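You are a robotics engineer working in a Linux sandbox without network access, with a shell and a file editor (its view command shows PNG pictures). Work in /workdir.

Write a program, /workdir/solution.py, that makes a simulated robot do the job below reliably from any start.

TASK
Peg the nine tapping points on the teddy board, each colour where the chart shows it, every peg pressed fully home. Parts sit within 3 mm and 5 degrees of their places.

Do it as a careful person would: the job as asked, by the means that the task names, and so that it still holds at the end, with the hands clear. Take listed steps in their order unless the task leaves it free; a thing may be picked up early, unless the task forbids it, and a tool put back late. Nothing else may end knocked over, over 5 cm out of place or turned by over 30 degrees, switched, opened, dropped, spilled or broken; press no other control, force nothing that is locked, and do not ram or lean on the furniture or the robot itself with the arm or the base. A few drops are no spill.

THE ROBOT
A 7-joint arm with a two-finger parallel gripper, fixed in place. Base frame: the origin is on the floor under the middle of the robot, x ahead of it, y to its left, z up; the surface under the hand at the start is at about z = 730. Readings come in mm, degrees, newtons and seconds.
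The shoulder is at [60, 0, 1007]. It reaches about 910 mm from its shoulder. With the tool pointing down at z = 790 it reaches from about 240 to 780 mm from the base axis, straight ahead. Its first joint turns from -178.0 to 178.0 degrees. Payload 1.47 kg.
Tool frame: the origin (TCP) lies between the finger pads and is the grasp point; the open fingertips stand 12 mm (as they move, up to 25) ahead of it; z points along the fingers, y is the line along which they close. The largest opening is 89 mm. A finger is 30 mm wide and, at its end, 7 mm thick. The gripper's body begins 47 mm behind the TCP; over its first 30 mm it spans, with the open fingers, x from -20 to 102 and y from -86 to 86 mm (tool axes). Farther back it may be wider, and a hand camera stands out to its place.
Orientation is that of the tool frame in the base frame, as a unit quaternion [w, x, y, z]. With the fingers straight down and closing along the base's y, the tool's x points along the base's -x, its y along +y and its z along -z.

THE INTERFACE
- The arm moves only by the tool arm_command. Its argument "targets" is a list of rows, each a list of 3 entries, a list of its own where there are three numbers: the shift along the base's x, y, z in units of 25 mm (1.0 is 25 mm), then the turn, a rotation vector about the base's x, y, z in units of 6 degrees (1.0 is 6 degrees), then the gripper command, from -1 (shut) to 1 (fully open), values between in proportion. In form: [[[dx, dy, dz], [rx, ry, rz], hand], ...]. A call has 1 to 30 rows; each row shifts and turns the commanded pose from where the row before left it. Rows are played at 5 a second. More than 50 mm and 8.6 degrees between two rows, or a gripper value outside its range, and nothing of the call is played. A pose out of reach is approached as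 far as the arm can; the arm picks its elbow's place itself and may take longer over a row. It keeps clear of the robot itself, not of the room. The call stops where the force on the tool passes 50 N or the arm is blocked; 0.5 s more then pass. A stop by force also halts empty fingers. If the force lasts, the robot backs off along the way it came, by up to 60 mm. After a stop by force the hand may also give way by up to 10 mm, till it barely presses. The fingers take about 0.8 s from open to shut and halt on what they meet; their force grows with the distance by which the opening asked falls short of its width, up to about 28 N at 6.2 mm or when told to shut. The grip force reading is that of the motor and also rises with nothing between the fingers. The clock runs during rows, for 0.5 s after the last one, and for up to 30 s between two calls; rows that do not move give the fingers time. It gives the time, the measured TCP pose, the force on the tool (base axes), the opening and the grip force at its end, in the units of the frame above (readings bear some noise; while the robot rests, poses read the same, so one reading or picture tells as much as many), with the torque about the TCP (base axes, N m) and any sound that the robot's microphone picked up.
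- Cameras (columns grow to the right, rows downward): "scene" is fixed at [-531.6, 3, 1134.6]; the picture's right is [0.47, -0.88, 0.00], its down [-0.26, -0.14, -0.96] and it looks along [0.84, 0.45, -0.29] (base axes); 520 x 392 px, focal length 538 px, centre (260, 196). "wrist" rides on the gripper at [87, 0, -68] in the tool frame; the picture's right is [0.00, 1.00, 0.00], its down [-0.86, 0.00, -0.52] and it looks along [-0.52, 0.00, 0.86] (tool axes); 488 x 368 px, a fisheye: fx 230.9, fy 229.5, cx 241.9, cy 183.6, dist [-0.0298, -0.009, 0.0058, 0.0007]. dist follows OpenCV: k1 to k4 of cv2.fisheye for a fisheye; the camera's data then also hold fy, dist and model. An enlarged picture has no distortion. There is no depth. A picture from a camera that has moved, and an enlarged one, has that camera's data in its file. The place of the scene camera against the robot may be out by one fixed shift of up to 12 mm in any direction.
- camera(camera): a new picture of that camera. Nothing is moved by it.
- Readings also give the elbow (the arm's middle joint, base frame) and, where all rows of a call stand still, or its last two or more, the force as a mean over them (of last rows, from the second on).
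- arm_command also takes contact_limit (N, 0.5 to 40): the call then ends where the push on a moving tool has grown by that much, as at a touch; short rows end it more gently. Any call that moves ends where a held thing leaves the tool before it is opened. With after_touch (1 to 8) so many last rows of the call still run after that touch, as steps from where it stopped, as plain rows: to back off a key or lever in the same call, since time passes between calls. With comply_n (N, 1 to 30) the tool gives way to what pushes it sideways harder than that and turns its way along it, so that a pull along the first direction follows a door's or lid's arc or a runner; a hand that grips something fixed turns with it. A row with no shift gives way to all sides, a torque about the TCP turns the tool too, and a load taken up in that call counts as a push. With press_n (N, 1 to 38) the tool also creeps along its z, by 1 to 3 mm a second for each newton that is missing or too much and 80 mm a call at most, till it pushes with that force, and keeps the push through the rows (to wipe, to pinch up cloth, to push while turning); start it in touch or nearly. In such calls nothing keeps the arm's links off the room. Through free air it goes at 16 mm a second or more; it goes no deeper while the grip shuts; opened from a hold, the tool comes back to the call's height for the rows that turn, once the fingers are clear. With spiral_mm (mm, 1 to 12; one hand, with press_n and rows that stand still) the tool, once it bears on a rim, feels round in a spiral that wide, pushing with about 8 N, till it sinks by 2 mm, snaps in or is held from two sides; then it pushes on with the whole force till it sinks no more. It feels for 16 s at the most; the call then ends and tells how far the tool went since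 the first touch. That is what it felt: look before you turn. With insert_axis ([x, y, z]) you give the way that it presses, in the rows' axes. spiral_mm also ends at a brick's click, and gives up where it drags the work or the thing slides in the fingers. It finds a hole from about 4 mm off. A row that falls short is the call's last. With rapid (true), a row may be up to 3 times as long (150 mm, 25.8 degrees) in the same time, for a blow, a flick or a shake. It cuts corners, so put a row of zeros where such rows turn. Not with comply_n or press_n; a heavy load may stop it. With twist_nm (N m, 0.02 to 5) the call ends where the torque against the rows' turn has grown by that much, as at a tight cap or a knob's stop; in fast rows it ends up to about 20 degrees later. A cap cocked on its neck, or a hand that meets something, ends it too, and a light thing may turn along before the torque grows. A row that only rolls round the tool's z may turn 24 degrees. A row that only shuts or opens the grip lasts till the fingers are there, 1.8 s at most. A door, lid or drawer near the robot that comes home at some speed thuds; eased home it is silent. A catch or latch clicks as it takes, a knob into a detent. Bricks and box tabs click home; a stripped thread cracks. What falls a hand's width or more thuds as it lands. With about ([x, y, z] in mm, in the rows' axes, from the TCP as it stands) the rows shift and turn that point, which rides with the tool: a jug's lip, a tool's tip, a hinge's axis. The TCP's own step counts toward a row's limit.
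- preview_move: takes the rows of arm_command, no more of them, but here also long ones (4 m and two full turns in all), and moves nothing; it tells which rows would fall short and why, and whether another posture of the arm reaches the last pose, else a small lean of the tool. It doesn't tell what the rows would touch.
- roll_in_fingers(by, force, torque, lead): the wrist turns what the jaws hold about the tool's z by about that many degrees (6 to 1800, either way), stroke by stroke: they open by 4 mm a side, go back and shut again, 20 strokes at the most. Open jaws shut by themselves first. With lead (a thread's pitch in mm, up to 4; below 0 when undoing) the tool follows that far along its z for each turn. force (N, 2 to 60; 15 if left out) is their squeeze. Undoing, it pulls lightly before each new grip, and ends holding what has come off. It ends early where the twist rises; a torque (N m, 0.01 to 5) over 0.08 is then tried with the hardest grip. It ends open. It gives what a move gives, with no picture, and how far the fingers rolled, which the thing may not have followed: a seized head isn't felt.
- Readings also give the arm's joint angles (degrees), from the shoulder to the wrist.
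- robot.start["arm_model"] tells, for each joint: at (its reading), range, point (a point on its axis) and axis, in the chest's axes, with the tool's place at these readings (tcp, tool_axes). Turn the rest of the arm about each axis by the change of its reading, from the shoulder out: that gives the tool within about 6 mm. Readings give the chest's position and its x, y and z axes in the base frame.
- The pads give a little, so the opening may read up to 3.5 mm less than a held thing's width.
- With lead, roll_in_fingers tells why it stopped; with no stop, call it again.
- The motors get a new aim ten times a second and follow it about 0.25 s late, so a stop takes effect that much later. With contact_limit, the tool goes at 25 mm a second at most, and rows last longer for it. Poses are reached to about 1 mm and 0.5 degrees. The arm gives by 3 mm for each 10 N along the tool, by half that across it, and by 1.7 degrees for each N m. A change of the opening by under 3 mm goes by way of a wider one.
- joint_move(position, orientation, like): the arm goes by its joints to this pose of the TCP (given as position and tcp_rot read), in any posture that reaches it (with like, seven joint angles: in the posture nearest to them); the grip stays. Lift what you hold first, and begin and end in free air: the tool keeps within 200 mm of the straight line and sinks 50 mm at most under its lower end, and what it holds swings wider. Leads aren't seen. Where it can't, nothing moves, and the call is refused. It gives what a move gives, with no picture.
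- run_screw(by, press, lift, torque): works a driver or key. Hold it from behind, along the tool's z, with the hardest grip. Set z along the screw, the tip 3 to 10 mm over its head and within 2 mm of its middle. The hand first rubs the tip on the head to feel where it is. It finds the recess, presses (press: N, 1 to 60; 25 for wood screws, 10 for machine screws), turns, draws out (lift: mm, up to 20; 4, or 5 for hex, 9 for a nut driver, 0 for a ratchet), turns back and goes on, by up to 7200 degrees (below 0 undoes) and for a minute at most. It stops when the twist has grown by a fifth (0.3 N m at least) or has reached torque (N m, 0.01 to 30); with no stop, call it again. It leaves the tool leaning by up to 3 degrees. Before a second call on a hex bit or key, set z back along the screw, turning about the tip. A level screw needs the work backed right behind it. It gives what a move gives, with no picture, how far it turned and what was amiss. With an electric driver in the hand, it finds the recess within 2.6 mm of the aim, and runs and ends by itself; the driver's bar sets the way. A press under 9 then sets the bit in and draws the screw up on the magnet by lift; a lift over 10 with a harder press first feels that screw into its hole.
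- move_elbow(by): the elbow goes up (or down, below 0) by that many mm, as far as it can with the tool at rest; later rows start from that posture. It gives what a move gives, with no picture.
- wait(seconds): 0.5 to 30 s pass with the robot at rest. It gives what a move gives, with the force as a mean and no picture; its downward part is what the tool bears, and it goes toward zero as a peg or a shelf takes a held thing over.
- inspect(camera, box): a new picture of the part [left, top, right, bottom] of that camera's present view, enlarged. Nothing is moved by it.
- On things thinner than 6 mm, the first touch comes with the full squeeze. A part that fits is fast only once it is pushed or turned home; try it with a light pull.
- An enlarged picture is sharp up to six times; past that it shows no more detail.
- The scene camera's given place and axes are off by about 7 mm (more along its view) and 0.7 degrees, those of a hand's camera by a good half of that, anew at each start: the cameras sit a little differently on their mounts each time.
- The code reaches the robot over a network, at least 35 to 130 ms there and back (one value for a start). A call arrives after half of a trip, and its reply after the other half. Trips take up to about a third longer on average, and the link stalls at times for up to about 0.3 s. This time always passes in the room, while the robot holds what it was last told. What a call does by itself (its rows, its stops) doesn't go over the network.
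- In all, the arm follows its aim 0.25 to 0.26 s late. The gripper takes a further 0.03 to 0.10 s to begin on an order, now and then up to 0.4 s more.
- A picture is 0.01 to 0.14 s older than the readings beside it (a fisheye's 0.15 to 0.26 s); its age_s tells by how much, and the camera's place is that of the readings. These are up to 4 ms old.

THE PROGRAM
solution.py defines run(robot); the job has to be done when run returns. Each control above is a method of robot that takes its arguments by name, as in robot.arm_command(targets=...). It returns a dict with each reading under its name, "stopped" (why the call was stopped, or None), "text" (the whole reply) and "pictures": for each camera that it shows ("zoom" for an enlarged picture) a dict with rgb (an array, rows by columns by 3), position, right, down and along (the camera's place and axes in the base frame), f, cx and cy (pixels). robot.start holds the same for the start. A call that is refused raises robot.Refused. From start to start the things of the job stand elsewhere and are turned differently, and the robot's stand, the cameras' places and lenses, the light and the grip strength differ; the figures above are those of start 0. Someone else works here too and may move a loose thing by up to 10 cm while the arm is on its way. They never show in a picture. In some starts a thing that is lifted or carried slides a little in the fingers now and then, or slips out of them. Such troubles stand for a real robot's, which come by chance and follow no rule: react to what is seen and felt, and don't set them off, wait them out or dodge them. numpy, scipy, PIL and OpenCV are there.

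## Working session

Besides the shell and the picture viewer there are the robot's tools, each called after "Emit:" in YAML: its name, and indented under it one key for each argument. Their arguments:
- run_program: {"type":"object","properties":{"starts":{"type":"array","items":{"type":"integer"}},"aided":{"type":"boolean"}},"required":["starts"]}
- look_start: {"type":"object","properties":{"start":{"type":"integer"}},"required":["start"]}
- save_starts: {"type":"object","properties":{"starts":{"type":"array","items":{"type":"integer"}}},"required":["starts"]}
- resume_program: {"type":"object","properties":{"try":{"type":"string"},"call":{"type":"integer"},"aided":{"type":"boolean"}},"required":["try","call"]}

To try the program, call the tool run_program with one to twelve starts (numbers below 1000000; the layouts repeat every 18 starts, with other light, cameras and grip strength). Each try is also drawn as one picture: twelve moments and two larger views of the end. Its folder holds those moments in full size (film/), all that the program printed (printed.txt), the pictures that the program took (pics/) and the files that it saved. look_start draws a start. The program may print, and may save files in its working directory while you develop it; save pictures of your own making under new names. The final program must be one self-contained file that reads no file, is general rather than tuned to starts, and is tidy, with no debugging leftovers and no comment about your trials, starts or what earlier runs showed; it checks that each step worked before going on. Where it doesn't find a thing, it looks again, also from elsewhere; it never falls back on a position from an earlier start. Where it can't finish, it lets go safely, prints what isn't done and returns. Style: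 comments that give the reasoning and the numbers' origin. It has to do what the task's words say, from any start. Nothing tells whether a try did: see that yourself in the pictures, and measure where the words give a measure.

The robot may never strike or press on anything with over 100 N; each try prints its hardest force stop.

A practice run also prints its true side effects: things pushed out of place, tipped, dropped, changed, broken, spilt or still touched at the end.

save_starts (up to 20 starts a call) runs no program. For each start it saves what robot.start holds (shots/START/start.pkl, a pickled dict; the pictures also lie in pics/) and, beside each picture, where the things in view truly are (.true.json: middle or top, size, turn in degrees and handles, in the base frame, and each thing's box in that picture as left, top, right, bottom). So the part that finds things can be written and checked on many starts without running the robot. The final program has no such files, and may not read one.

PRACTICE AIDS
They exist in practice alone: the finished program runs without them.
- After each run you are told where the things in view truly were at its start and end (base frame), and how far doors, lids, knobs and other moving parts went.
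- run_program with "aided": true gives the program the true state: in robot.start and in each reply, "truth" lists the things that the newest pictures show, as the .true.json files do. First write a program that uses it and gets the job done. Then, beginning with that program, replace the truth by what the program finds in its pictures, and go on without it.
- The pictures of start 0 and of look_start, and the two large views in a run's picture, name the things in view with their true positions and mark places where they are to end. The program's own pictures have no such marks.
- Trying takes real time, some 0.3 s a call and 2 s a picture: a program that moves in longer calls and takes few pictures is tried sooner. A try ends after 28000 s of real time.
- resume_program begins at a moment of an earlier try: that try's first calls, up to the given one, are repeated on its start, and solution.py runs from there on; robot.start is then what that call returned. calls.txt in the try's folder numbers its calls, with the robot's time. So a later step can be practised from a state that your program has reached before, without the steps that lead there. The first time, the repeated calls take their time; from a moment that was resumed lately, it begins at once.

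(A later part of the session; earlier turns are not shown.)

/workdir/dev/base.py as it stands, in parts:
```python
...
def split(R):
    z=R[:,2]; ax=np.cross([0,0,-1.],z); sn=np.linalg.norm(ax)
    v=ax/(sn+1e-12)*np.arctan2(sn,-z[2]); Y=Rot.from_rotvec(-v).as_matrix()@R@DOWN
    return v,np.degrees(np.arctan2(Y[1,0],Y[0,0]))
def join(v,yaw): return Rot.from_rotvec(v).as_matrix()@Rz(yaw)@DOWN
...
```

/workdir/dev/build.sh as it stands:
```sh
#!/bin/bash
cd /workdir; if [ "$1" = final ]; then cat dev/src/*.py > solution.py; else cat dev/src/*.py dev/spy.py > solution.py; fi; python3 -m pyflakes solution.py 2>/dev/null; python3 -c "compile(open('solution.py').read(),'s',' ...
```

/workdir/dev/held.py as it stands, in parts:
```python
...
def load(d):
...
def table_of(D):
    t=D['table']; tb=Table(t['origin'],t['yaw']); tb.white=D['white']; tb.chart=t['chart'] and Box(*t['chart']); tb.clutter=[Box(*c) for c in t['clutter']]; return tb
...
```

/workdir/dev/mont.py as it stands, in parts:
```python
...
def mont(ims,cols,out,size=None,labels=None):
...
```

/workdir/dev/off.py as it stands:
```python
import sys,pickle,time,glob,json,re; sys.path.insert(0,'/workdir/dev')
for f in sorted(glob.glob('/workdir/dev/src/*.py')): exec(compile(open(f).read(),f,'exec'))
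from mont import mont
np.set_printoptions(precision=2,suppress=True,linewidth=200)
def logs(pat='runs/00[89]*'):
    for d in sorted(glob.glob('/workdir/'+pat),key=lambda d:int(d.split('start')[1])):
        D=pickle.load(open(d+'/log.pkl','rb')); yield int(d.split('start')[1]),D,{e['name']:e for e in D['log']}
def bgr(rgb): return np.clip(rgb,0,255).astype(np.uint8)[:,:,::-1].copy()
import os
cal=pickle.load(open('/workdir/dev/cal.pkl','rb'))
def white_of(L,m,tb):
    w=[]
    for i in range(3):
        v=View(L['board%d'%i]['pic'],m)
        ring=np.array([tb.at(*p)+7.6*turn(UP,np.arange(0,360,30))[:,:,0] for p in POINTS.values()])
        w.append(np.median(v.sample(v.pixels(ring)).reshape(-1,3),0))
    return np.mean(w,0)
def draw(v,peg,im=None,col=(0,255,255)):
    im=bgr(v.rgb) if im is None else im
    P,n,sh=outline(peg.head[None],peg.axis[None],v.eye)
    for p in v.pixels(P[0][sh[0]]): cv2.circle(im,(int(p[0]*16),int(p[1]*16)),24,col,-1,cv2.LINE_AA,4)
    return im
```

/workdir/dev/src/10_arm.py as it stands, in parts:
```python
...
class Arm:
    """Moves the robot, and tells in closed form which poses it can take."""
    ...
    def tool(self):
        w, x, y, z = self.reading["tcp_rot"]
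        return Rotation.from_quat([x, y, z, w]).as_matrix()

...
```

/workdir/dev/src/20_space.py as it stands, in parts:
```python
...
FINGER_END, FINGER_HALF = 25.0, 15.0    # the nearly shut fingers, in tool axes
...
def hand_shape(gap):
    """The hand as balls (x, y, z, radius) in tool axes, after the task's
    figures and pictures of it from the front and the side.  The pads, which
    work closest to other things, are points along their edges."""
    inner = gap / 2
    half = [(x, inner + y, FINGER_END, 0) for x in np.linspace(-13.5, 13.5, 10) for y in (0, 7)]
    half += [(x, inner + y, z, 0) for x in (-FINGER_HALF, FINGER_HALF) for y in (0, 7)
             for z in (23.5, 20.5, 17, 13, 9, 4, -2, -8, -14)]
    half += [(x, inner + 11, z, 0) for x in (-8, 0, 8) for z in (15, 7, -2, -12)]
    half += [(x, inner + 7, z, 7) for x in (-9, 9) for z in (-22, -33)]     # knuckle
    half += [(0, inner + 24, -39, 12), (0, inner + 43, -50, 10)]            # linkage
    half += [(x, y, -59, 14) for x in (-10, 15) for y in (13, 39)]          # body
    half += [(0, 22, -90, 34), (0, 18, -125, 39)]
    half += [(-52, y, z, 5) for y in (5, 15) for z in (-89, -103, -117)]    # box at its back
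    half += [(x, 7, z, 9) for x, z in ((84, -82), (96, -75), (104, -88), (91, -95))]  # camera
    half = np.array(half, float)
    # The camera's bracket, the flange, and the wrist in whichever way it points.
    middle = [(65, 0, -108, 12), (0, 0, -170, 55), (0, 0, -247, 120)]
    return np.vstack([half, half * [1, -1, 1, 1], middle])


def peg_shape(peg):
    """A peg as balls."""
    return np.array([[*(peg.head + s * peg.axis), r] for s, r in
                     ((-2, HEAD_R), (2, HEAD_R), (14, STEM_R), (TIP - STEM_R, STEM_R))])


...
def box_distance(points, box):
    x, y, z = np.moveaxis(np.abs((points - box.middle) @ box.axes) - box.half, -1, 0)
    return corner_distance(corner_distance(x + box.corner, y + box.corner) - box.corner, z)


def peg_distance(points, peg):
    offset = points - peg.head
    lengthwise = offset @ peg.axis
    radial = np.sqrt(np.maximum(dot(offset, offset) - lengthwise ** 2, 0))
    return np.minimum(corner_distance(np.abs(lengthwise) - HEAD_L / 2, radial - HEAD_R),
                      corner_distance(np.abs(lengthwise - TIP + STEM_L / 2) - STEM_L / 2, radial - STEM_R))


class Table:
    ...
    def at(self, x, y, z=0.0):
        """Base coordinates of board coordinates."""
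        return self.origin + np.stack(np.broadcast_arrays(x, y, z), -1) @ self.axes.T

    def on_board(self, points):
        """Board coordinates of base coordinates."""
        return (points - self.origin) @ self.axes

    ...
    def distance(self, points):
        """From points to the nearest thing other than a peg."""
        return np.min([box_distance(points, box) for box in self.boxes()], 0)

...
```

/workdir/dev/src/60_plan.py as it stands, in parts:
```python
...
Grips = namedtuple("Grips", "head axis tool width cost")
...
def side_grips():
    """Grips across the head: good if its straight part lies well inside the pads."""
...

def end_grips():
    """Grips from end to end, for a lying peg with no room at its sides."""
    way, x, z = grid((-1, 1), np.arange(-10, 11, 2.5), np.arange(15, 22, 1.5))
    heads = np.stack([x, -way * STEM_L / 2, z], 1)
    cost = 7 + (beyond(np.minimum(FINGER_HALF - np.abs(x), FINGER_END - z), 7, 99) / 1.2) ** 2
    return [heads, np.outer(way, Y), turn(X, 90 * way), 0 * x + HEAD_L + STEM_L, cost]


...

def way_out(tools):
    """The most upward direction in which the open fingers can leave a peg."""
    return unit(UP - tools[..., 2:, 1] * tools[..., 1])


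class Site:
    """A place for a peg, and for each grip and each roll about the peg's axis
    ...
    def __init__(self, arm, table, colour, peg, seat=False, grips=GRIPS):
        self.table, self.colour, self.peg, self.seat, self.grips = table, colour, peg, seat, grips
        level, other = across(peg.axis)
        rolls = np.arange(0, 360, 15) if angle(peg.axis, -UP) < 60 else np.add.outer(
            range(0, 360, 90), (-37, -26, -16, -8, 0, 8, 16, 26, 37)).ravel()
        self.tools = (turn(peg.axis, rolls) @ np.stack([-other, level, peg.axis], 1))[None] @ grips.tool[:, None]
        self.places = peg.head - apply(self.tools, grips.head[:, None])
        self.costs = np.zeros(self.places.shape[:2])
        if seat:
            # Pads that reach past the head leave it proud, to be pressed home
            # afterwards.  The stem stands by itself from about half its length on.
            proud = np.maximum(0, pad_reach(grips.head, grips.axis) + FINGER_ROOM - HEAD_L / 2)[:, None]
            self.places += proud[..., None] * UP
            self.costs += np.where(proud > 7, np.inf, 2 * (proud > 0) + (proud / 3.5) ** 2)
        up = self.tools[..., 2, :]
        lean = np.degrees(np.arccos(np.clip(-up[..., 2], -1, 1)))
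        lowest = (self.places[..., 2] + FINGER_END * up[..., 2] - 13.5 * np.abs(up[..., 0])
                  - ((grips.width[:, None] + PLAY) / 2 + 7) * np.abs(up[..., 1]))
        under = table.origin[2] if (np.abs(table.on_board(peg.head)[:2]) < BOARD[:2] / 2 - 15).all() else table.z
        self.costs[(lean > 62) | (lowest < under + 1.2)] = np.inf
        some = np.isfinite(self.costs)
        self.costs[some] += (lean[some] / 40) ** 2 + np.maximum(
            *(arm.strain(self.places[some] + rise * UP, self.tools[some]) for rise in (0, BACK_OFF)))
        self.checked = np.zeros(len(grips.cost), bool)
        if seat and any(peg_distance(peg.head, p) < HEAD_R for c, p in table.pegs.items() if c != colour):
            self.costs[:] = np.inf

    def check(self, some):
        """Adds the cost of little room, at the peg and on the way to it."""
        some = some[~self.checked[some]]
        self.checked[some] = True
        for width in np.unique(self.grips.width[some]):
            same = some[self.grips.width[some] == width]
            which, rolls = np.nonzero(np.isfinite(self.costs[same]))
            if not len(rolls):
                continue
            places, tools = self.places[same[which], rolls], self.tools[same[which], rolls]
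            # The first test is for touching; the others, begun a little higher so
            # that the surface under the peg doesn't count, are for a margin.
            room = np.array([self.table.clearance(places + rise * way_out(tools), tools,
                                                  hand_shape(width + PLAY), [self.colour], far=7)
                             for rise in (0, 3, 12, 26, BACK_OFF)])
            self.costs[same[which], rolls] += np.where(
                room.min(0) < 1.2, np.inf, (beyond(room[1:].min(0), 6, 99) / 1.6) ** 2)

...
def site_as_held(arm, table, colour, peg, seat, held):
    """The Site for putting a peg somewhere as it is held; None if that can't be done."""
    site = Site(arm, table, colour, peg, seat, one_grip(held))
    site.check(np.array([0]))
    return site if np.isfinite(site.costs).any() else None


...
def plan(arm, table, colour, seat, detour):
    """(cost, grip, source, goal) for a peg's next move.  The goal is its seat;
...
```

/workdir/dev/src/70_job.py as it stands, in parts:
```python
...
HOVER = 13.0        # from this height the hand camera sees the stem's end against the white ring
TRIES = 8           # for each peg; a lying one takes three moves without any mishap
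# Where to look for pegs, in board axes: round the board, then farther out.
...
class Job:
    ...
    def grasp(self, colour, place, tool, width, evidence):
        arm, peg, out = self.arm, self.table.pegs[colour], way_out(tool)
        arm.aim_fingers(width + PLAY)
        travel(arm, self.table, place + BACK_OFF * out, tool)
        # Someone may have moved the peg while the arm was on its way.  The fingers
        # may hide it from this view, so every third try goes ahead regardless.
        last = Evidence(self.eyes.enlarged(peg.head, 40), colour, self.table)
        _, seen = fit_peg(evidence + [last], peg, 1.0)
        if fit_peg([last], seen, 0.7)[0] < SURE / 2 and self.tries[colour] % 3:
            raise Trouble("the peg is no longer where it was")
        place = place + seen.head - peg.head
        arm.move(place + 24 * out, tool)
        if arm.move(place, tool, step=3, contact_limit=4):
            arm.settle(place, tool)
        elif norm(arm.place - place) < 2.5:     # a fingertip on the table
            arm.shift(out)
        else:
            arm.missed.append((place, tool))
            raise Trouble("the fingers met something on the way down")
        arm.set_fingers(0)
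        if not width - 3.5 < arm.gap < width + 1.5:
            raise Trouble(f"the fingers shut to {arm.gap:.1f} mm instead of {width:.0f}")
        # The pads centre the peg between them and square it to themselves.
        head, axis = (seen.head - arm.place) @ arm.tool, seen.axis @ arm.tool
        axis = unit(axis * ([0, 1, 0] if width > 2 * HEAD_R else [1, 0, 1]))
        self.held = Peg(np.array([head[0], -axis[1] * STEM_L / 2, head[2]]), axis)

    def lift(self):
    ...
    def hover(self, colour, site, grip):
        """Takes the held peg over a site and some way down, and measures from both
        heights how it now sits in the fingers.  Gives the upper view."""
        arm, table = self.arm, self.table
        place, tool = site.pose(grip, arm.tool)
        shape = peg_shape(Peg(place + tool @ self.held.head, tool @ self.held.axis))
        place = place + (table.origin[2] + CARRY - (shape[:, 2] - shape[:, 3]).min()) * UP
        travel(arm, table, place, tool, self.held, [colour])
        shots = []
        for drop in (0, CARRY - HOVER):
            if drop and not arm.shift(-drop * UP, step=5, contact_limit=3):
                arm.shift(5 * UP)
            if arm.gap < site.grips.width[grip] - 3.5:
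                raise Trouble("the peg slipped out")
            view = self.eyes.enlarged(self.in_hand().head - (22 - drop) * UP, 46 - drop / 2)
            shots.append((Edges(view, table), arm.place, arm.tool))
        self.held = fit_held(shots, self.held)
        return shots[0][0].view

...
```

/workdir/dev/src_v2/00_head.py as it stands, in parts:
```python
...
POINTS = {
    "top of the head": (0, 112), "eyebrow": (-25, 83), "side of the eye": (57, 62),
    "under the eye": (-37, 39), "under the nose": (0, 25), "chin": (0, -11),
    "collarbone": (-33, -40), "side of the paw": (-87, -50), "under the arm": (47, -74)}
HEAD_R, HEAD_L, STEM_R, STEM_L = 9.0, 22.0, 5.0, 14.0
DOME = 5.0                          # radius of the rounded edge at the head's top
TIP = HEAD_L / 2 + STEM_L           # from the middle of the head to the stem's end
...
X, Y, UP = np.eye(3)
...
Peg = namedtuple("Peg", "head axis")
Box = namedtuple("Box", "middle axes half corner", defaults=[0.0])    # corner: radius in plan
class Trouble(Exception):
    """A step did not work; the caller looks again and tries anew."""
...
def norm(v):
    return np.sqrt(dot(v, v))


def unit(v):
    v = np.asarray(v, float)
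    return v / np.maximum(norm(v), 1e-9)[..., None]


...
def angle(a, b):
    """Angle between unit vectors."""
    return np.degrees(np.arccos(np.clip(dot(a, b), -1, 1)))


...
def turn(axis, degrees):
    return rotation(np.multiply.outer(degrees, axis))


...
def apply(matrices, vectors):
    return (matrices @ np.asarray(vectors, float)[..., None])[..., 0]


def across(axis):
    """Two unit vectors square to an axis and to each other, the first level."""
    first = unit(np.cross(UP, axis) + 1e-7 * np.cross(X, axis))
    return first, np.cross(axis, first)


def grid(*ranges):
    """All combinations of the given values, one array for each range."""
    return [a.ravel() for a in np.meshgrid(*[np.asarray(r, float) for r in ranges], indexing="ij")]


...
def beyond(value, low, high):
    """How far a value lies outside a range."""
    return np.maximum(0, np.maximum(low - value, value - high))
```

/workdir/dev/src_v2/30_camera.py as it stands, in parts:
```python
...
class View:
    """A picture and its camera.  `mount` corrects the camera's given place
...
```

```bash
cd /workdir; cat > dev/t27.py <<'EOF'
exec(open('/workdir/dev/held.py').read().split("if __name__")[0])
D=load('/workdir/runs/013_start15'); tb=table_of(D); L=D['L']; ims=[]
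print(tb.origin,tb.yaw)
for i,l in enumerate(L):
    if l.startswith('TROUBLE in grasp'):
        n=[int(re.match(r'   #(\d+)',x)[1]) for x in L[i-7:i] if 'inspect' in x][-1]; p=D['P'][n]
        place=np.array(eval(re.search(r'-> (\[.*?\])',L[i-1])[1])); tool=p['tool']; S=hand_shape(25.8)
        P=place+S[:,:3]@tool.T; print(n,'place',tb.on_board(place).round(1),'x',tool[:,0].round(2),'y',tool[:,1].round(2),'z',tool[:,2].round(2)); print('  ',L[i-1][-150:])
        for name,b in [('board',tb.board),('strip',tb.clutter[1])]:
            d=box_distance(P,b)-S[:,3]; k=np.argsort(d)[:3]; print('   ',name,[(S[j].round(1).tolist(),round(d[j],1)) for j in k])
        # board edge and strip edge in tool axes
        for name,e in (('board edge',tb.at(110,np.arange(-60,40,10.),0)),('strip edge',tb.at(163.3,np.arange(-60,40,10.),-7))):
            q=(e-place)@tool; print('   ',name,q[np.abs(q[:,0])<20].round(1).tolist())
        print('    table',(P[:,2]-S[:,3]).min()-tb.z)
        ims.append(bgr(p['pic']['rgb']))
ims.append(bgr(D['P'][[k for k in D['P'] if 45<k<60][0]]['pic']['rgb']))
mont(ims,3,'/workdir/dev/t.png',450)
EOF
python3 dev/t27.py
```

```text
[337.05 488.71 757.14] -0.16038578747885202
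57 place [137.5 -17.3   8.8] x [0.03 0.79 0.61] y [ 1.   -0.04  0.01] z [ 0.03  0.61 -0.79]
   2, -23.2] {'contact_limit': 4} -> [474.5, 471.0, 765.9] F [-0.4, -0.4, 0.5] gap 26.0 stopped in row 8: the force on the tool changed by as much as wa 
    board [([-8.0, -23.9, 7.0, 0.0], np.float64(3.6)), ([-8.0, -23.9, 15.0, 0.0], np.float64(3.8)), ([0.0, -23.9, 15.0, 0.0], np.float64(4.0))]
    strip [([-8.0, 23.9, 15.0, 0.0], np.float64(2.0)), ([0.0, 23.9, 15.0, 0.0], np.float64(4.4)), ([7.5, 19.9, 25.0, 0.0], np.float64(5.3))]
    board edge [[-16.0, -27.1, -1.4], [-8.1, -27.4, 4.6], [-0.1, -27.8, 10.7], [7.8, -28.1, 16.8], [15.8, -28.5, 22.8]]
    strip edge [[-19.0, 26.1, 5.5], [-11.1, 25.8, 11.6], [-3.1, 25.5, 17.6], [4.8, 25.1, 23.7], [12.8, 24.8, 29.7]]
    table 7.579367996691758
310 place [135.2 -25.2  14.1] x [0.02 0.61 0.79] y [ 1.   -0.04 -0.  ] z [ 0.03  0.79 -0.61]
   .6, -23.9] {'contact_limit': 4} -> [472.2, 463.1, 771.2] F [0.6, -0.8, 0.3] gap 25.6 stopped in row 6: the force on the tool changed by as much as wa 
    board [([-8.0, -23.9, 15.0, 0.0], np.float64(1.6)), ([-8.0, -23.9, 7.0, 0.0], np.float64(3.7)), ([-15.0, -19.9, 4.0, 0.0], np.float64(5.1))]
    strip [([-8.0, 23.9, 15.0, 0.0], np.float64(7.0)), ([-7.5, 19.9, 25.0, 0.0], np.float64(7.9)), ([-10.5, 19.9, 25.0, 0.0], np.float64(8.0))]
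    board edge [[-14.6, -25.0, 4.1], [-8.5, -25.4, 12.0], [-2.5, -25.7, 19.9], [3.6, -26.1, 27.9], [9.7, -26.5, 35.8], [15.8, -26.8, 43.7]]
    strip edge [[-19.0, 28.2, 9.8], [-12.9, 27.9, 17.7], [-6.8, 27.5, 25.7], [-0.7, 27.2, 33.6], [5.3, 26.8, 41.5], [11.4, 26.5, 49.5], [17.5, 26.1, 57.4]]
    table 14.84035426179355
320 place [138.2  -2.7  10.1] x [0.04 0.99 0.13] y [ 1.   -0.05  0.  ] z [ 0.01  0.13 -0.99]
   4, -23.8] {'contact_limit': 4} -> [475.2, 485.6, 767.2] F [-1.2, 0.1, -0.1] gap 25.6 stopped in row 8: the force on the tool changed by as much as wa 
    board [([-8.0, -23.9, 15.0, 0.0], np.float64(4.0)), ([0.0, -23.9, 15.0, 0.0], np.float64(4.4)), ([-8.0, -23.9, 7.0, 0.0], np.float64(4.5))]
    strip [([-8.0, 23.9, 15.0, 0.0], np.float64(2.1)), ([0.0, 23.9, 15.0, 0.0], np.float64(2.6)), ([8.0, 23.9, 15.0, 0.0], np.float64(3.4))]
    board edge [[-19.6, -27.4, 7.5], [-9.7, -27.8, 8.8], [0.2, -28.3, 10.1], [10.1, -28.7, 11.4], [20.0, -29.1, 12.8]]
    strip edge [[-18.3, 25.8, 14.8], [-8.4, 25.4, 16.1], [1.5, 25.0, 17.4], [11.4, 24.6, 18.8]]
    table 10.461650517696967
330 place [136.4 -27.5  14. ] x [0.02 0.61 0.79] y [ 1.   -0.03 -0.  ] z [ 0.03  0.79 -0.61]
   , -23.1] {'contact_limit': 4} -> [473.4, 460.8, 771.1] F [-0.5, -1.1, -0.1] gap 25.6 stopped in row 6: the force on the tool changed by as much as wa 
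    board [([-8.0, -23.9, 15.0, 0.0], np.float64(2.7)), ([-8.0, -23.9, 7.0, 0.0], np.float64(4.2)), ([0.0, -23.9, 15.0, 0.0], np.float64(5.6))]
    strip [([-8.0, 23.9, 15.0, 0.0], np.float64(6.3)), ([-7.5, 19.9, 25.0, 0.0], np.float64(6.8)), ([-10.5, 19.9, 25.0, 0.0], np.float64(6.9))]
    board edge [[-19.2, -26.0, -2.0], [-13.1, -26.3, 5.9], [-7.0, -26.6, 13.8], [-0.9, -26.9, 21.8], [5.2, -27.3, 29.7], [11.3, -27.6, 37.6], [17.4, -27.9, 45.5]]
    strip edge [[-17.6, 27.0, 11.5], [-11.5, 26.7, 19.4], [-5.4, 26.3, 27.3], [0.7, 26.0, 35.2], [6.8, 25.7, 43.2], [12.9, 25.4, 51.1], [19.0, 25.1, 59.0]]
    table 14.707126635638929
```

View /workdir/dev/t.png

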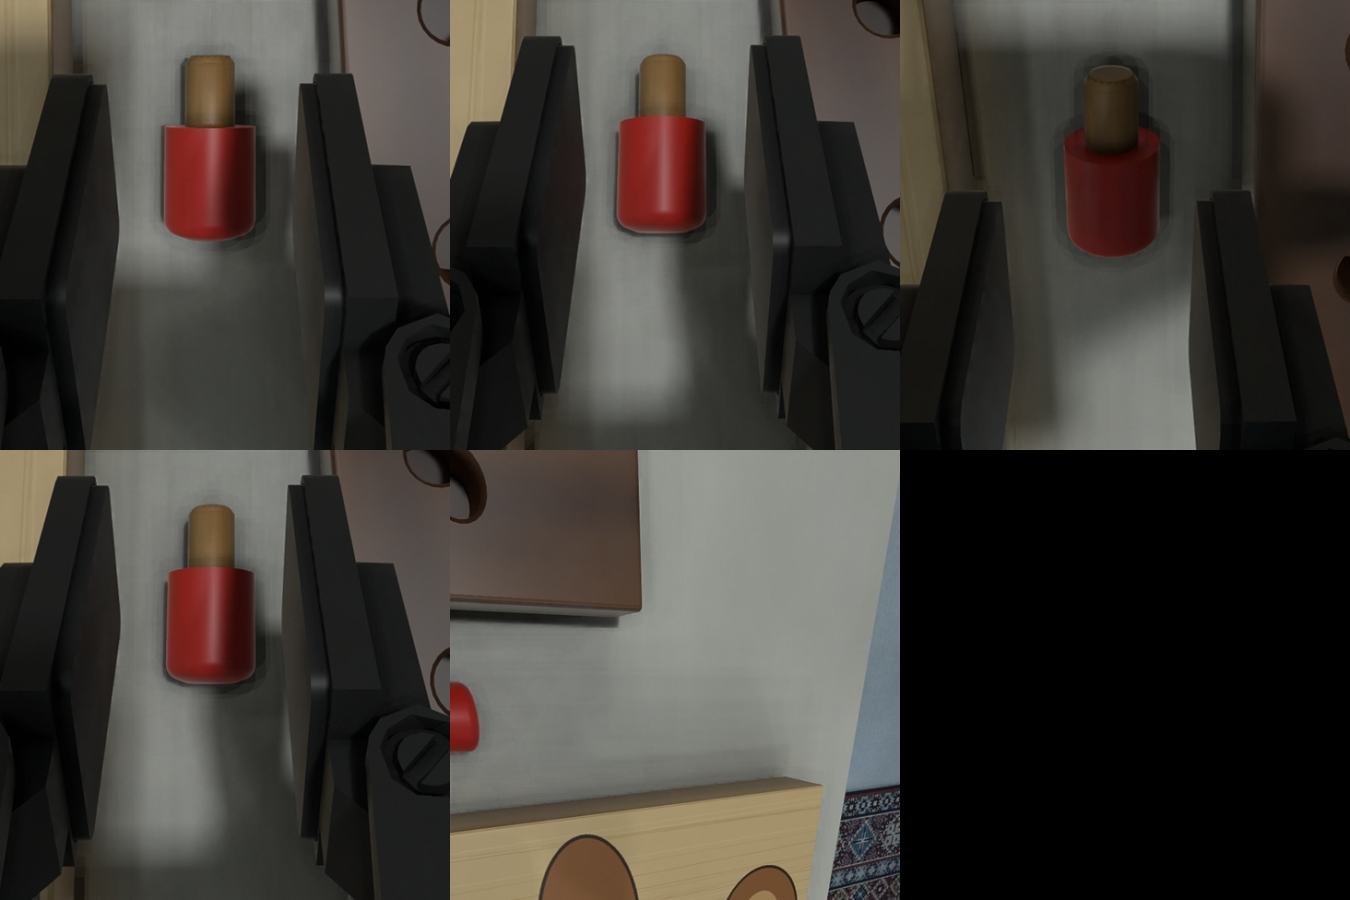

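```bash
cd /workdir; cat > dev/t28.py <<'EOF'
exec(open('/workdir/dev/held.py').read().split("if __name__")[0])
D=load('/workdir/runs/013_start15')
for n,pts in ((57,[(411,166),(373,166),(352,74),(314,74),(300,85)]),(310,[(853-450,122),(469-450,122),(800-450,37),(524-450,38)]),(320,[(1310-900,286),(1252-900,191),(945-900,193)])):
    p=D['P'][n]; v=View(p['pic'],D['mount']); k=v.size[0]/450
    eye=(v.eye-p['place'])@p['tool']
    for u in pts:
        ray=v.axes@np.append((np.array(u)*k-v.centre)/v.focal,1)@p['tool']
        print(n,u,'x=-8:',(eye+ray*(-8-eye[0])/ray[0]).round(1),'x=-6:',(eye+ray*(-6-eye[0])/ray[0]).round(1),'x=-15',(eye+ray*(-15-eye[0])/ray[0]).round(1))
EOF
python3 dev/t28.py
```

```text
57 (411, 166) x=-8: [-8.  31.3 31.1] x=-6: [-6.  30.7 28.9] x=-15 [-15.   33.4  38.8]
57 (373, 166) x=-8: [-8.  25.3 31.1] x=-6: [-6.  24.8 28.9] x=-15 [-15.   27.   38.8]
57 (352, 74) x=-8: [-8.  25.  55.4] x=-6: [-6.  24.5 52.6] x=-15 [-15.   26.7  64.9]
57 (314, 74) x=-8: [-8.  18.1 55.4] x=-6: [-6.  17.8 52.7] x=-15 [-15.   19.3  64.9]
57 (300, 85) x=-8: [-8.  15.4 52.1] x=-6: [-6.  15.1 49.5] x=-15 [-15.   16.3  61.4]
310 (403, 122) x=-8: [-8.  30.6 31.1] x=-6: [-6.  30.  28.9] x=-15 [-15.   32.6  38.9]
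310 (19, 122) x=-8: [ -8.  -33.8  31.4] x=-6: [ -6.  -33.1  29.2] x=-15 [-15.  -36.4  39.1]
310 (350, 37) x=-8: [-8.  24.6 55.1] x=-6: [-6.  24.1 52.4] x=-15 [-15.   26.2  64.5]
310 (74, 38) x=-8: [ -8.  -28.4  55. ] x=-6: [ -6.  -27.7  52.2] x=-15 [-15.  -30.6  64.4]
320 (410, 286) x=-8: [-8.  30.7 31. ] x=-6: [-6.  30.1 28.8] x=-15 [-15.   32.8  38.7]
320 (352, 191) x=-8: [-8.  24.9 55.3] x=-6: [-6.  24.4 52.6] x=-15 [-15.   26.5  64.8]
320 (45, 193) x=-8: [ -8.  -28.6  54.9] x=-6: [ -6.  -28.   52.2] x=-15 [-15.  -30.9  64.4]
```

```bash
cd /workdir; python3 - <<'EOF'
def sub(p,a,b):
    p='dev/src/'+p; s=open(p).read(); assert s.count(a)==1,(p,a,s.count(a)); open(p,'w').write(s.replace(a,b))
sub('20_space.py','''    half += [(x, inner + 11, z, 0) for x in (-8, 0, 8) for z in (15, 7, -2, -12)]
''','''    half += [(x, inner + 14.5, z, 0) for x in (-8, -3, 3, 8) for z in (14, 9, 3, -4, -12)]  # pad's backing
''')
EOF
cat > dev/t29.py <<'EOF'
exec(open('/workdir/dev/held.py').read().split("if __name__")[0])
class R: pass
def scene(d,rnd,onboard):
    D=load(d); R.start=D['start']; arm=Arm(R); tb=table_of(D); return arm,tb
SEAT=dict(zip(['orange','yellow','green','blue','purple','pink','white','red','black'],POINTS.values()))
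def sample(tb,rnd,where):
    while True:
        if where=='board': x,y,z=rnd.uniform(-100,100),rnd.uniform(-140,140),HEAD_R
        elif where=='lane': x,y,z=rnd.choice([-1,1])*rnd.uniform(110,160),rnd.uniform(-90,130),HEAD_R-27
        else: x,y,z=rnd.uniform(-245,285),rnd.uniform(-200,220),HEAD_R-27
        p=Peg(tb.at(x,y,z),turn(UP,rnd.uniform(0,360))[:,0]); S=peg_shape(p); S=np.vstack([S,[[*(p.head+s*p.axis+a*across(p.axis)[0]),0] for s in (-8,11) for a in (-9,9)]])
        if (tb.distance(S[:,:3])-S[:,3]).min()>-.01 and all((peg_distance(S[:,:3],q)-S[:,3]).min()>0 for q in tb.pegs.values()): return p
if __name__=='__main__':
    rnd=np.random.default_rng(int(sys.argv[2])); bad=[]
    for where in ('table','lane','board'):
        n=f=0
        for d in sys.argv[1].split(','):
            arm,tb=scene('/workdir/runs/'+d,rnd,0)
            for k in range(25):
                c=rnd.choice(list(SEAT)); tb.pegs={o:Peg(tb.at(*SEAT[o],11),-UP) for o in SEAT if o!=c}
                p=sample(tb,rnd,where); tb.pegs[c]=p
                r=plan(arm,tb,c,Peg(tb.at(*SEAT[c],11),-UP),10); n+=1
                if r[1] is None: f+=1; print('  ',d,where,c,tb.on_board(p.head).round(0),'dir %.0f'%np.degrees(np.arctan2(*(p.axis@tb.axes)[1::-1]))); bad.append((d,c,tuple(p)))
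        print(where,f,'of',n,flush=True)
    pickle.dump(bad,open('/workdir/dev/bad%s.pkl'%sys.argv[2],'wb'))
EOF
export OMP_NUM_THREADS=1; (python3 dev/t29.py 013_start2,013_start19 1 > /tmp/a.txt & python3 dev/t29.py 013_start8,013_start7 2 > /tmp/b.txt; wait); cat /tmp/a.txt /tmp/b.txt
```

```text
   013_start2 table red [-212.   69.  -18.] dir -53
   013_start2 table yellow [266. -31. -18.] dir 106
   013_start2 table yellow [123.  19. -18.] dir 111
   013_start19 table green [262. 201. -18.] dir 17
   013_start19 table orange [-130.  -26.  -18.] dir -103
   013_start19 table white [-228.  139.  -18.] dir 13
   013_start19 table black [ 97. 198. -18.] dir -144
   013_start19 table yellow [-218.  148.  -18.] dir 22
   013_start19 table white [-130.  -65.  -18.] dir -75
table 9 of 50
   013_start2 lane orange [126.  44. -18.] dir -98
   013_start2 lane white [-128.   29.  -18.] dir 133
   013_start2 lane yellow [136.   8. -18.] dir -151
   013_start2 lane red [-132.   88.  -18.] dir 85
   013_start2 lane orange [-124.  -40.  -18.] dir -82
   013_start2 lane blue [-127.  -20.  -18.] dir -74
   013_start2 lane red [127. -15. -18.] dir 40
   013_start2 lane red [126. 115. -18.] dir -75
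   013_start2 lane black [-123.  123.  -18.] dir 143
   013_start2 lane purple [-131.   68.  -18.] dir -83
   013_start2 lane yellow [124. -66. -18.] dir -95
   013_start2 lane orange [-125.  -81.  -18.] dir -83
   013_start2 lane red [-125.   13.  -18.] dir -134
   013_start2 lane purple [-130.   76.  -18.] dir -129
   013_start2 lane black [129. 104. -18.] dir 120
   013_start2 lane black [-134.  -19.  -18.] dir -77
   013_start2 lane red [-124.  120.  -18.] dir -123
   013_start2 lane orange [136.  80. -18.] dir -76
   013_start2 lane blue [-124.  -38.  -18.] dir -130
   013_start2 lane red [129. 100. -18.] dir 109
   013_start2 lane yellow [128. -41. -18.] dir 41
   013_start19 lane purple [137.  12. -18.] dir -102
   013_start19 lane purple [-134.  -49.  -18.] dir 38
   013_start19 lane orange [-138.   72.  -18.] dir -23
   013_start19 lane red [121.  35. -18.] dir -74
   013_start19 lane black [-124.  126.  -18.] dir -161
   013_start19 lane orange [130.  84. -18.] dir -52
   013_start19 lane pink [132. -58. -18.] dir 114
   013_start19 lane pink [-131.   74.  -18.] dir -78
   013_start19 lane orange [-126.   12.  -18.] dir -143
   013_start19 lane pink [125. -82. -18.] dir 70
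   013_start19 lane yellow [-131.  -57.  -18.] dir 127
   013_start19 lane purple [-122.   80.  -18.] dir -117
   013_start19 lane red [134. 121. -18.] dir 142
   013_start19 lane blue [-133.  -15.  -18.] dir 79
   013_start19 lane pink [-123.  -32.  -18.] dir 94
   013_start19 lane red [130.  91. -18.] dir -124
   013_start19 lane pink [138. -67. -18.] dir 78
   013_start19 lane purple [-134.   83.  -18.] dir 77
   013_start19 lane pink [-125.   29.  -18.] dir -114
lane 40 of 50
   013_start19 board green [-21.  52.   9.] dir -51
board 1 of 50
   013_start8 table purple [-125.   89.  -18.] dir -160
   013_start8 table white [237. 204. -18.] dir 21
   013_start8 table blue [-134.   36.  -18.] dir -83
   013_start8 table white [268. 196. -18.] dir 88
   013_start7 table orange [131. -55. -18.] dir -138
   013_start7 table white [134.  -9. -18.] dir 146
   013_start7 table white [222. 187. -18.] dir 137
table 7 of 50
   013_start8 lane orange [-122.  -52.  -18.] dir -150
   013_start8 lane black [-122.  112.  -18.] dir 144
   013_start8 lane red [126. 130. -18.] dir 111
   013_start8 lane purple [-132.   58.  -18.] dir 100
   013_start8 lane red [131. -58. -18.] dir -63
   013_start8 lane blue [-128.   95.  -18.] dir -111
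   013_start8 lane white [132. -58. -18.] dir -110
   013_start8 lane red [-125.   19.  -18.] dir -77
   013_start8 lane black [135.  59. -18.] dir -166
   013_start8 lane red [131. -68. -18.] dir 82
   013_start8 lane orange [130. -68. -18.] dir 53
   013_start8 lane red [125. -87. -18.] dir 34
   013_start8 lane yellow [137.  64. -18.] dir -108
   013_start8 lane purple [-124.   57.  -18.] dir -139
   013_start8 lane blue [-124.  -12.  -18.] dir 109
   013_start8 lane black [-122.   28.  -18.] dir 81
   013_start8 lane orange [131.  10. -18.] dir 74
   013_start8 lane red [-128.  118.  -18.] dir -124
   013_start8 lane white [134.   1. -18.] dir -67
   013_start8 lane orange [-133.   12.  -18.] dir -75
   013_start7 lane blue [-133.  -41.  -18.] dir 104
   013_start7 lane blue [132. -29. -18.] dir -111
   013_start7 lane white [132. -13. -18.] dir 130
   013_start7 lane white [135.  67. -18.] dir 85
   013_start7 lane red [129.  56. -18.] dir 96
   013_start7 lane yellow [-124.   73.  -18.] dir -129
   013_start7 lane purple [134. -26. -18.] dir -116
   013_start7 lane green [-136.   45.  -18.] dir -27
   013_start7 lane white [137. -64. -18.] dir 155
   013_start7 lane orange [-137.   84.  -18.] dir 94
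   013_start7 lane white [-128.  -84.  -18.] dir 141
   013_start7 lane pink [135. -77. -18.] dir 120
   013_start7 lane black [135. -83. -18.] dir 106
   013_start7 lane blue [-136.  104.  -18.] dir -51
   013_start7 lane blue [-133.  -58.  -18.] dir 30
   013_start7 lane green [-125.   70.  -18.] dir -103
   013_start7 lane purple [126. -86. -18.] dir -34
   013_start7 lane blue [-125.   31.  -18.] dir -122
   013_start7 lane purple [137. -60. -18.] dir 73
   013_start7 lane white [-123.   91.  -18.] dir 129
lane 40 of 50
   013_start8 board green [ 3. 89.  9.] dir -109
board 1 of 50
```

```bash
cd /workdir; python3 - <<'EOF'
def sub(p,a,b):
    p='dev/src/'+p; s=open(p).read(); assert s.count(a)==1,(p,a,s.count(a)); open(p,'w').write(s.replace(a,b))
s=open('dev/src/60_plan.py').read()
a=s.index('def end_grips():'); b=s.index('def way_out(')
s=s[:a]+'''def askew_grips():
    """Grips for a lying peg with no room at its sides: from end to end, or at
    an angle, where the pads hold it by two corners or turn it square."""
    skew, lean, x, z = grid([a for a in range(0, 360, 10) if a % 180], (-30, 0, 30),
                            np.arange(-10, 11, 2.5), (15, 17.5, 19.5))
    frames = turn(Y, lean) @ turn(UP, skew)
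    # The corners of the peg's outline: along it, across it, and their radius.
    corners = np.array([(DOME - HEAD_L / 2, HEAD_R - DOME, DOME), (HEAD_L / 2, HEAD_R, 0), (TIP - 2, STEM_R - 2, 2)])
    corners = np.vstack([corners, corners * [1, -1, 1]])
    touched = []
    for way in (-1, 1):
        points = apply(frames[:, None], corners * [1, 1, 0]) + way * corners[:, 2:] * Y
        reach = way * points[..., 1]
        nearest = (reach > reach.max(1, keepdims=True) - 0.01)[..., None]
        touched.append((points * nearest).sum(1) / nearest.sum(1))
    middle = np.stack([x, 0 * x, z], 1)
    heads, half = middle - (touched[1] + touched[0]) / 2, (touched[1] - touched[0]) / 2
    inside = np.minimum(FINGER_HALF - np.abs(x) - np.abs(half[:, 0]), FINGER_END - z - np.abs(half[:, 2]))
    # The more slanted the line between the two corners, the likelier they slip.
    cost = 7 + (beyond(inside, 7, 99) / 2) ** 2 + (angle(unit(half), Y) / 25) ** 2
    good = (inside > 1.5) & (np.abs(heads[:, 0]) < FINGER_HALF - 3)
    return [a[good] for a in (heads, frames[..., 0], np.swapaxes(frames[..., [1, 2, 0]], 1, 2),
                              np.round(2 * half[:, 1]), cost)]


GRIPS = Grips(*map(np.concatenate, zip(side_grips(), askew_grips())))


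def one_grip(held, width):
    """The grip on a peg that is held."""
    aside = Y if held.axis[1] == 0 else unit(np.cross(UP, held.axis))
    tool = np.array([np.cross(aside, held.axis), aside, held.axis])
    return Grips(*(np.array([part]) for part in (*held, tool, width, 0.0)))


'''+s[b:]
open('dev/src/60_plan.py','w').write(s)
sub('60_plan.py','one_grip(held))','one_grip(held, arm.gap))')
sub('70_job.py','''        if not width - 3.5 < arm.gap < width + 1.5:
            raise Trouble(f"the fingers shut to {arm.gap:.1f} mm instead of {width:.0f}")
        # The pads centre the peg between them and square it to themselves.
        head, axis = (seen.head - arm.place) @ arm.tool, seen.axis @ arm.tool
        axis = unit(axis * ([0, 1, 0] if width > 2 * HEAD_R else [1, 0, 1]))
        self.held = Peg(np.array([head[0], -axis[1] * STEM_L / 2, head[2]]), axis)
''','''        if not LEAST_GAP < arm.gap < width + 2.5:
            raise Trouble(f"the fingers shut to {arm.gap:.1f} mm instead of {width:.0f}")
        self.held = Peg((seen.head - arm.place) @ arm.tool, seen.axis @ arm.tool)
        if arm.gap < 2 * HEAD_R + 2.5:          # the pads have centred the head and turned it square
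            self.held = Peg(self.held.head * [1, 0, 1], unit(self.held.axis * [1, 0, 1]))
''')
sub('70_job.py','if arm.gap < site.grips.width[grip] - 3.5:','if arm.gap < LEAST_GAP:')
sub('70_job.py','''TRIES = 8 ''','''LEAST_GAP = 2 * HEAD_R - 3.5        # the opening reads no less than this with a head between the pads
TRIES = 8 ''')
EOF
python3 - <<'EOF'
exec(open('/workdir/dev/held.py').read().split("if __name__")[0])
G=askew_grips(); print(len(G[0]),len(GRIPS.cost)); print(np.unique(G[3]))
print(np.abs(G[2][:,2]-G[1]).max(), np.linalg.det(G[2]).min())
for sk in range(10,100,10):
    m=np.abs(G[1]-turn(UP,sk)[:,0]).max(1)<1e-6; k=np.argmin(np.where(m,G[4],99)); print(sk,m.sum(),G[0][k],G[3][k],G[4][k].round(1))
EOF
export OMP_NUM_THREADS=1; time (python3 dev/t29.py 013_start2,013_start19 1 > /tmp/a.txt & python3 dev/t29.py 013_start8,013_start7 2 > /tmp/b.txt; wait); cat /tmp/a.txt /tmp/b.txt
```

```text
1634 3944
[21. 23. 28. 31. 34. 36. 37.]
0.0 0.9999999999999992
10 15 [-2.03 -0.4  15.  ] 21.0 9.0
20 3 [-8.16 -0.94 15.  ] 23.0 15.4
30 9 [-7.61 -2.32 15.  ] 28.0 11.3
40 9 [-6.83 -3.58 15.  ] 31.0 8.6
50 15 [-5.85 -4.69 15.  ] 34.0 7.7
60 18 [-7.18 -5.61 15.  ] 36.0 7.3
70 24 [-8.38 -6.32 15.  ] 37.0 7.0
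80 27 [-6.97 -6.78 15.  ] 37.0 7.0
90 81 [-7.5 -7.  15. ] 36.0 7.0
   013_start19 table green [262. 201. -18.] dir 17
   013_start19 table black [ 97. 198. -18.] dir -144
   013_start19 table yellow [-218.  148.  -18.] dir 22
table 3 of 50
   013_start2 lane red [126. 115. -18.] dir -75
   013_start2 lane black [129. 104. -18.] dir 120
   013_start2 lane red [129. 100. -18.] dir 109
   013_start2 lane yellow [128. -41. -18.] dir 41
   013_start19 lane orange [-138.   72.  -18.] dir -23
   013_start19 lane black [-124.  126.  -18.] dir -161
   013_start19 lane orange [130.  84. -18.] dir -52
   013_start19 lane pink [-131.   74.  -18.] dir -78
   013_start19 lane yellow [-131.  -57.  -18.] dir 127
   013_start19 lane purple [-122.   80.  -18.] dir -117
   013_start19 lane red [134. 121. -18.] dir 142
   013_start19 lane pink [-123.  -32.  -18.] dir 94
   013_start19 lane red [130.  91. -18.] dir -124
   013_start19 lane purple [-134.   83.  -18.] dir 77
lane 14 of 50
   013_start19 board green [-21.  52.   9.] dir -51
board 1 of 50
   013_start8 table purple [-125.   89.  -18.] dir -160
   013_start8 table white [237. 204. -18.] dir 21
   013_start8 table white [268. 196. -18.] dir 88
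   013_start7 table orange [131. -55. -18.] dir -138
   013_start7 table white [222. 187. -18.] dir 137
table 5 of 50
   013_start8 lane red [-128.  118.  -18.] dir -124
   013_start7 lane orange [-137.   84.  -18.] dir 94
lane 2 of 50
board 0 of 50
real	4m22.465s
user	7m37.178s
sys	0m2.100s
```

```bash
cd /workdir; cat > dev/t30.py <<'EOF'
exec(open('/workdir/dev/t29.py').read().split("if __name__==")[0].replace('exec(open','#',1) if 0 else open('/workdir/dev/held.py').read().split("if __name__")[0])
class R: pass
SEAT=dict(zip(['orange','yellow','green','blue','purple','pink','white','red','black'],POINTS.values()))
bad=pickle.load(open('/workdir/dev/bad1.pkl','rb'))+pickle.load(open('/workdir/dev/bad2.pkl','rb')); S={}
for d,c,p in bad:
    if d not in S: D=load('/workdir/runs/'+d); R.start=D['start']; S[d]=(Arm(R),table_of(D))
    arm,tb=S[d]; p=Peg(*p); tb.pegs={o:Peg(tb.at(*SEAT[o],11),-UP) for o in SEAT if o!=c}; tb.pegs[c]=p
    out=[]
    for mode in ('all','nochart','nopegs'):
        ch,pg=tb.chart,tb.pegs
        if mode=='nochart': tb.chart=Box(tb.at(0,900,0),np.eye(3),np.ones(3))
        if mode=='nopegs': tb.pegs={}
        s=Site(arm,tb,c,p); n0=np.isfinite(s.costs).sum(); s.check(np.flatnonzero(np.isfinite(s.costs).any(1))); tot=(GRIPS.cost+s.costs.min(1))
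        out.append((mode,int(n0),int(np.isfinite(s.costs).sum()),round(float(tot.min()),1))); tb.chart,tb.pegs=ch,pg
        if np.isfinite(tot.min()): break
    print(d,c,tb.on_board(p.head).round(0),'dir %.0f'%np.degrees(np.arctan2(*(p.axis@tb.axes)[1::-1])),'r %.0f'%norm(p.head[:2]),out,flush=True)
EOF
export OMP_NUM_THREADS=1; time python3 dev/t30.py
```

```text
013_start19 green [262. 201. -18.] dir 17 r 924 [('all', 0, 0, inf), ('nochart', 0, 0, inf), ('nopegs', 0, 0, inf)]
013_start19 black [ 97. 198. -18.] dir -144 r 906 [('all', 16, 0, inf), ('nochart', 16, 1, 15.1)]
013_start19 yellow [-218.  148.  -18.] dir 22 r 912 [('all', 0, 0, inf), ('nochart', 0, 0, inf), ('nopegs', 0, 0, inf)]
013_start2 red [126. 115. -18.] dir -75 r 780 [('all', 494, 0, inf), ('nochart', 494, 0, inf), ('nopegs', 494, 0, inf)]
013_start2 black [129. 104. -18.] dir 120 r 774 [('all', 386, 0, inf), ('nochart', 386, 0, inf), ('nopegs', 386, 0, inf)]
013_start2 red [129. 100. -18.] dir 109 r 770 [('all', 473, 0, inf), ('nochart', 473, 0, inf), ('nopegs', 473, 0, inf)]
013_start2 yellow [128. -41. -18.] dir 41 r 674 [('all', 924, 0, inf), ('nochart', 924, 0, inf), ('nopegs', 924, 0, inf)]
013_start19 orange [-138.   72.  -18.] dir -23 r 815 [('all', 358, 0, inf), ('nochart', 358, 0, inf), ('nopegs', 358, 0, inf)]
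013_start19 black [-124.  126.  -18.] dir -161 r 863 [('all', 25, 0, inf), ('nochart', 25, 0, inf), ('nopegs', 25, 0, inf)]
013_start19 orange [130.  84. -18.] dir -52 r 792 [('all', 570, 0, inf), ('nochart', 570, 0, inf), ('nopegs', 570, 0, inf)]
013_start19 pink [-131.   74.  -18.] dir -78 r 815 [('all', 123, 0, inf), ('nochart', 123, 0, inf), ('nopegs', 123, 0, inf)]
013_start19 yellow [-131.  -57.  -18.] dir 127 r 691 [('all', 978, 0, inf), ('nochart', 978, 0, inf), ('nopegs', 978, 0, inf)]
013_start19 purple [-122.   80.  -18.] dir -117 r 818 [('all', 358, 0, inf), ('nochart', 358, 0, inf), ('nopegs', 358, 0, inf)]
013_start19 red [134. 121. -18.] dir 142 r 830 [('all', 205, 0, inf), ('nochart', 205, 0, inf), ('nopegs', 205, 0, inf)]
013_start19 pink [-123.  -32.  -18.] dir 94 r 711 [('all', 952, 0, inf), ('nochart', 952, 0, inf), ('nopegs', 952, 0, inf)]
013_start19 red [130.  91. -18.] dir -124 r 800 [('all', 481, 0, inf), ('nochart', 481, 0, inf), ('nopegs', 481, 0, inf)]
013_start19 purple [-134.   83.  -18.] dir 77 r 824 [('all', 212, 0, inf), ('nochart', 212, 0, inf), ('nopegs', 212, 0, inf)]
013_start19 green [-21.  52.   9.] dir -51 r 769 [('all', 1005, 0, inf), ('nochart', 1005, 0, inf), ('nopegs', 1005, 969, 2.4)]
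013_start8 purple [-125.   89.  -18.] dir -160 r 624 [('all', 1345, 0, inf), ('nochart', 1345, 0, inf), ('nopegs', 1345, 0, inf)]
013_start8 white [237. 204. -18.] dir 21 r 893 [('all', 0, 0, inf), ('nochart', 0, 0, inf), ('nopegs', 0, 0, inf)]
013_start8 white [268. 196. -18.] dir 88 r 906 [('all', 0, 0, inf), ('nochart', 0, 0, inf), ('nopegs', 0, 0, inf)]
013_start7 orange [131. -55. -18.] dir -138 r 600 [('all', 1198, 0, inf), ('nochart', 1198, 0, inf), ('nopegs', 1198, 0, inf)]
013_start7 white [222. 187. -18.] dir 137 r 859 [('all', 52, 0, inf), ('nochart', 52, 35, 9.2)]
013_start8 red [-128.  118.  -18.] dir -124 r 651 [('all', 1175, 0, inf), ('nochart', 1175, 0, inf), ('nopegs', 1175, 0, inf)]
013_start7 orange [-137.   84.  -18.] dir 94 r 695 [('all', 893, 0, inf), ('nochart', 893, 0, inf), ('nopegs', 893, 0, inf)]
real	0m12.483s
user	0m12.352s
sys	0m0.107s
```

```bash
cd /workdir; cat > dev/t31.py <<'EOF'
exec(open('/workdir/dev/held.py').read().split("if __name__")[0])
import inspect
src=open('/workdir/dev/src/60_plan.py').read()
class R: pass
SEAT=dict(zip(['orange','yellow','green','blue','purple','pink','white','red','black'],POINTS.values()))
bad=pickle.load(open('/workdir/dev/bad1.pkl','rb'))+pickle.load(open('/workdir/dev/bad2.pkl','rb')); S={}
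def test(name,*subs):
    s=src
    for a,b in subs: assert a in s,a; s=s.replace(a,b)
    exec(s,globals()); out=[]; t=time.time()
    for d,c,p in bad:
        if d not in S: D=load('/workdir/runs/'+d); R.start=D['start']; S[d]=(Arm(R),table_of(D))
        arm,tb=S[d]; p=Peg(*p); tb.pegs={o:Peg(tb.at(*SEAT[o],11),-UP) for o in SEAT if o!=c}; tb.pegs[c]=p
        s=Site(arm,tb,c,p); s.check(np.flatnonzero(np.isfinite(s.costs).any(1))); out.append((GRIPS.cost+s.costs.min(1)).min())
    print(name,len(GRIPS.cost),np.isfinite(out).sum(),'of',len(out),' '.join('%.0f'%o if o<999 else '-' for o in out),'%.0fs'%(time.time()-t),flush=True)
sk=('range(0, 360, 10) if a % 180','range(0, 360, 5) if a % 180')
if sys.argv[1]=='a':
    test('skew5',sk)
    test('skew5 z2',sk,('(15, 17.5, 19.5)','(17, 20)'))
    test('x2',('np.arange(-10, 11, 2.5)','np.arange(-10, 11, 1.25)'))
    test('inside0',('inside > 1.5','inside > 0'))
else:
    test('room0',('room.min(0) < 1.2','room.min(0) < 0'))
    test('rolls',('(-37, -26, -16, -8, 0, 8, 16, 26, 37)','(-37, -26, -16, -8, -4, 0, 4, 8, 16, 26, 37)'))
    test('lean15',('(-30, 0, 30)','(-30, -15, 0, 15, 30)'))
    test('all',sk,('(-30, 0, 30)','(-30, -15, 0, 15, 30)'),('(15, 17.5, 19.5)','(17, 20)'),('inside > 1.5','inside > 0.5'),('room.min(0) < 1.2','room.min(0) < 0.5'))
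EOF
export OMP_NUM_THREADS=1; python3 dev/t31.py a > /tmp/a.txt & python3 dev/t31.py b > /tmp/b.txt; wait; cat /tmp/a.txt /tmp/b.txt
```

```text
skew5 5792 7 of 25 - - - - - - 20 - - - - 16 - - 10 - - - 14 - - 17 - 12 11 8s
skew5 z2 4482 9 of 25 - - - 15 - 13 20 - - - - 16 - - 11 - - - 15 - - 17 - 13 12 6s
x2 5540 6 of 25 - - - - - - 21 - - - - 22 - - 13 - - - - - - 20 - 13 15 6s
inside0 4248 4 of 25 - - - - - - 20 - - - - 22 - - - - - - 26 - - 20 - - - 5s
room0 3944 8 of 25 - - - - - 20 23 - - - - 21 - - 17 - - - 20 - - 21 - 17 16 6s
rolls 3944 1 of 25 - - - - - - - - - 20 - - - - - - - - - - - - - - - 7s
lean15 5012 2 of 25 - - 13 - 19 - - - - - - - - - - - - - - - - - - - - 5s
all 6506 11 of 25 - - 12 14 19 13 20 - - - - 16 - - 11 - - - 15 - - 17 - 13 12 9s
```

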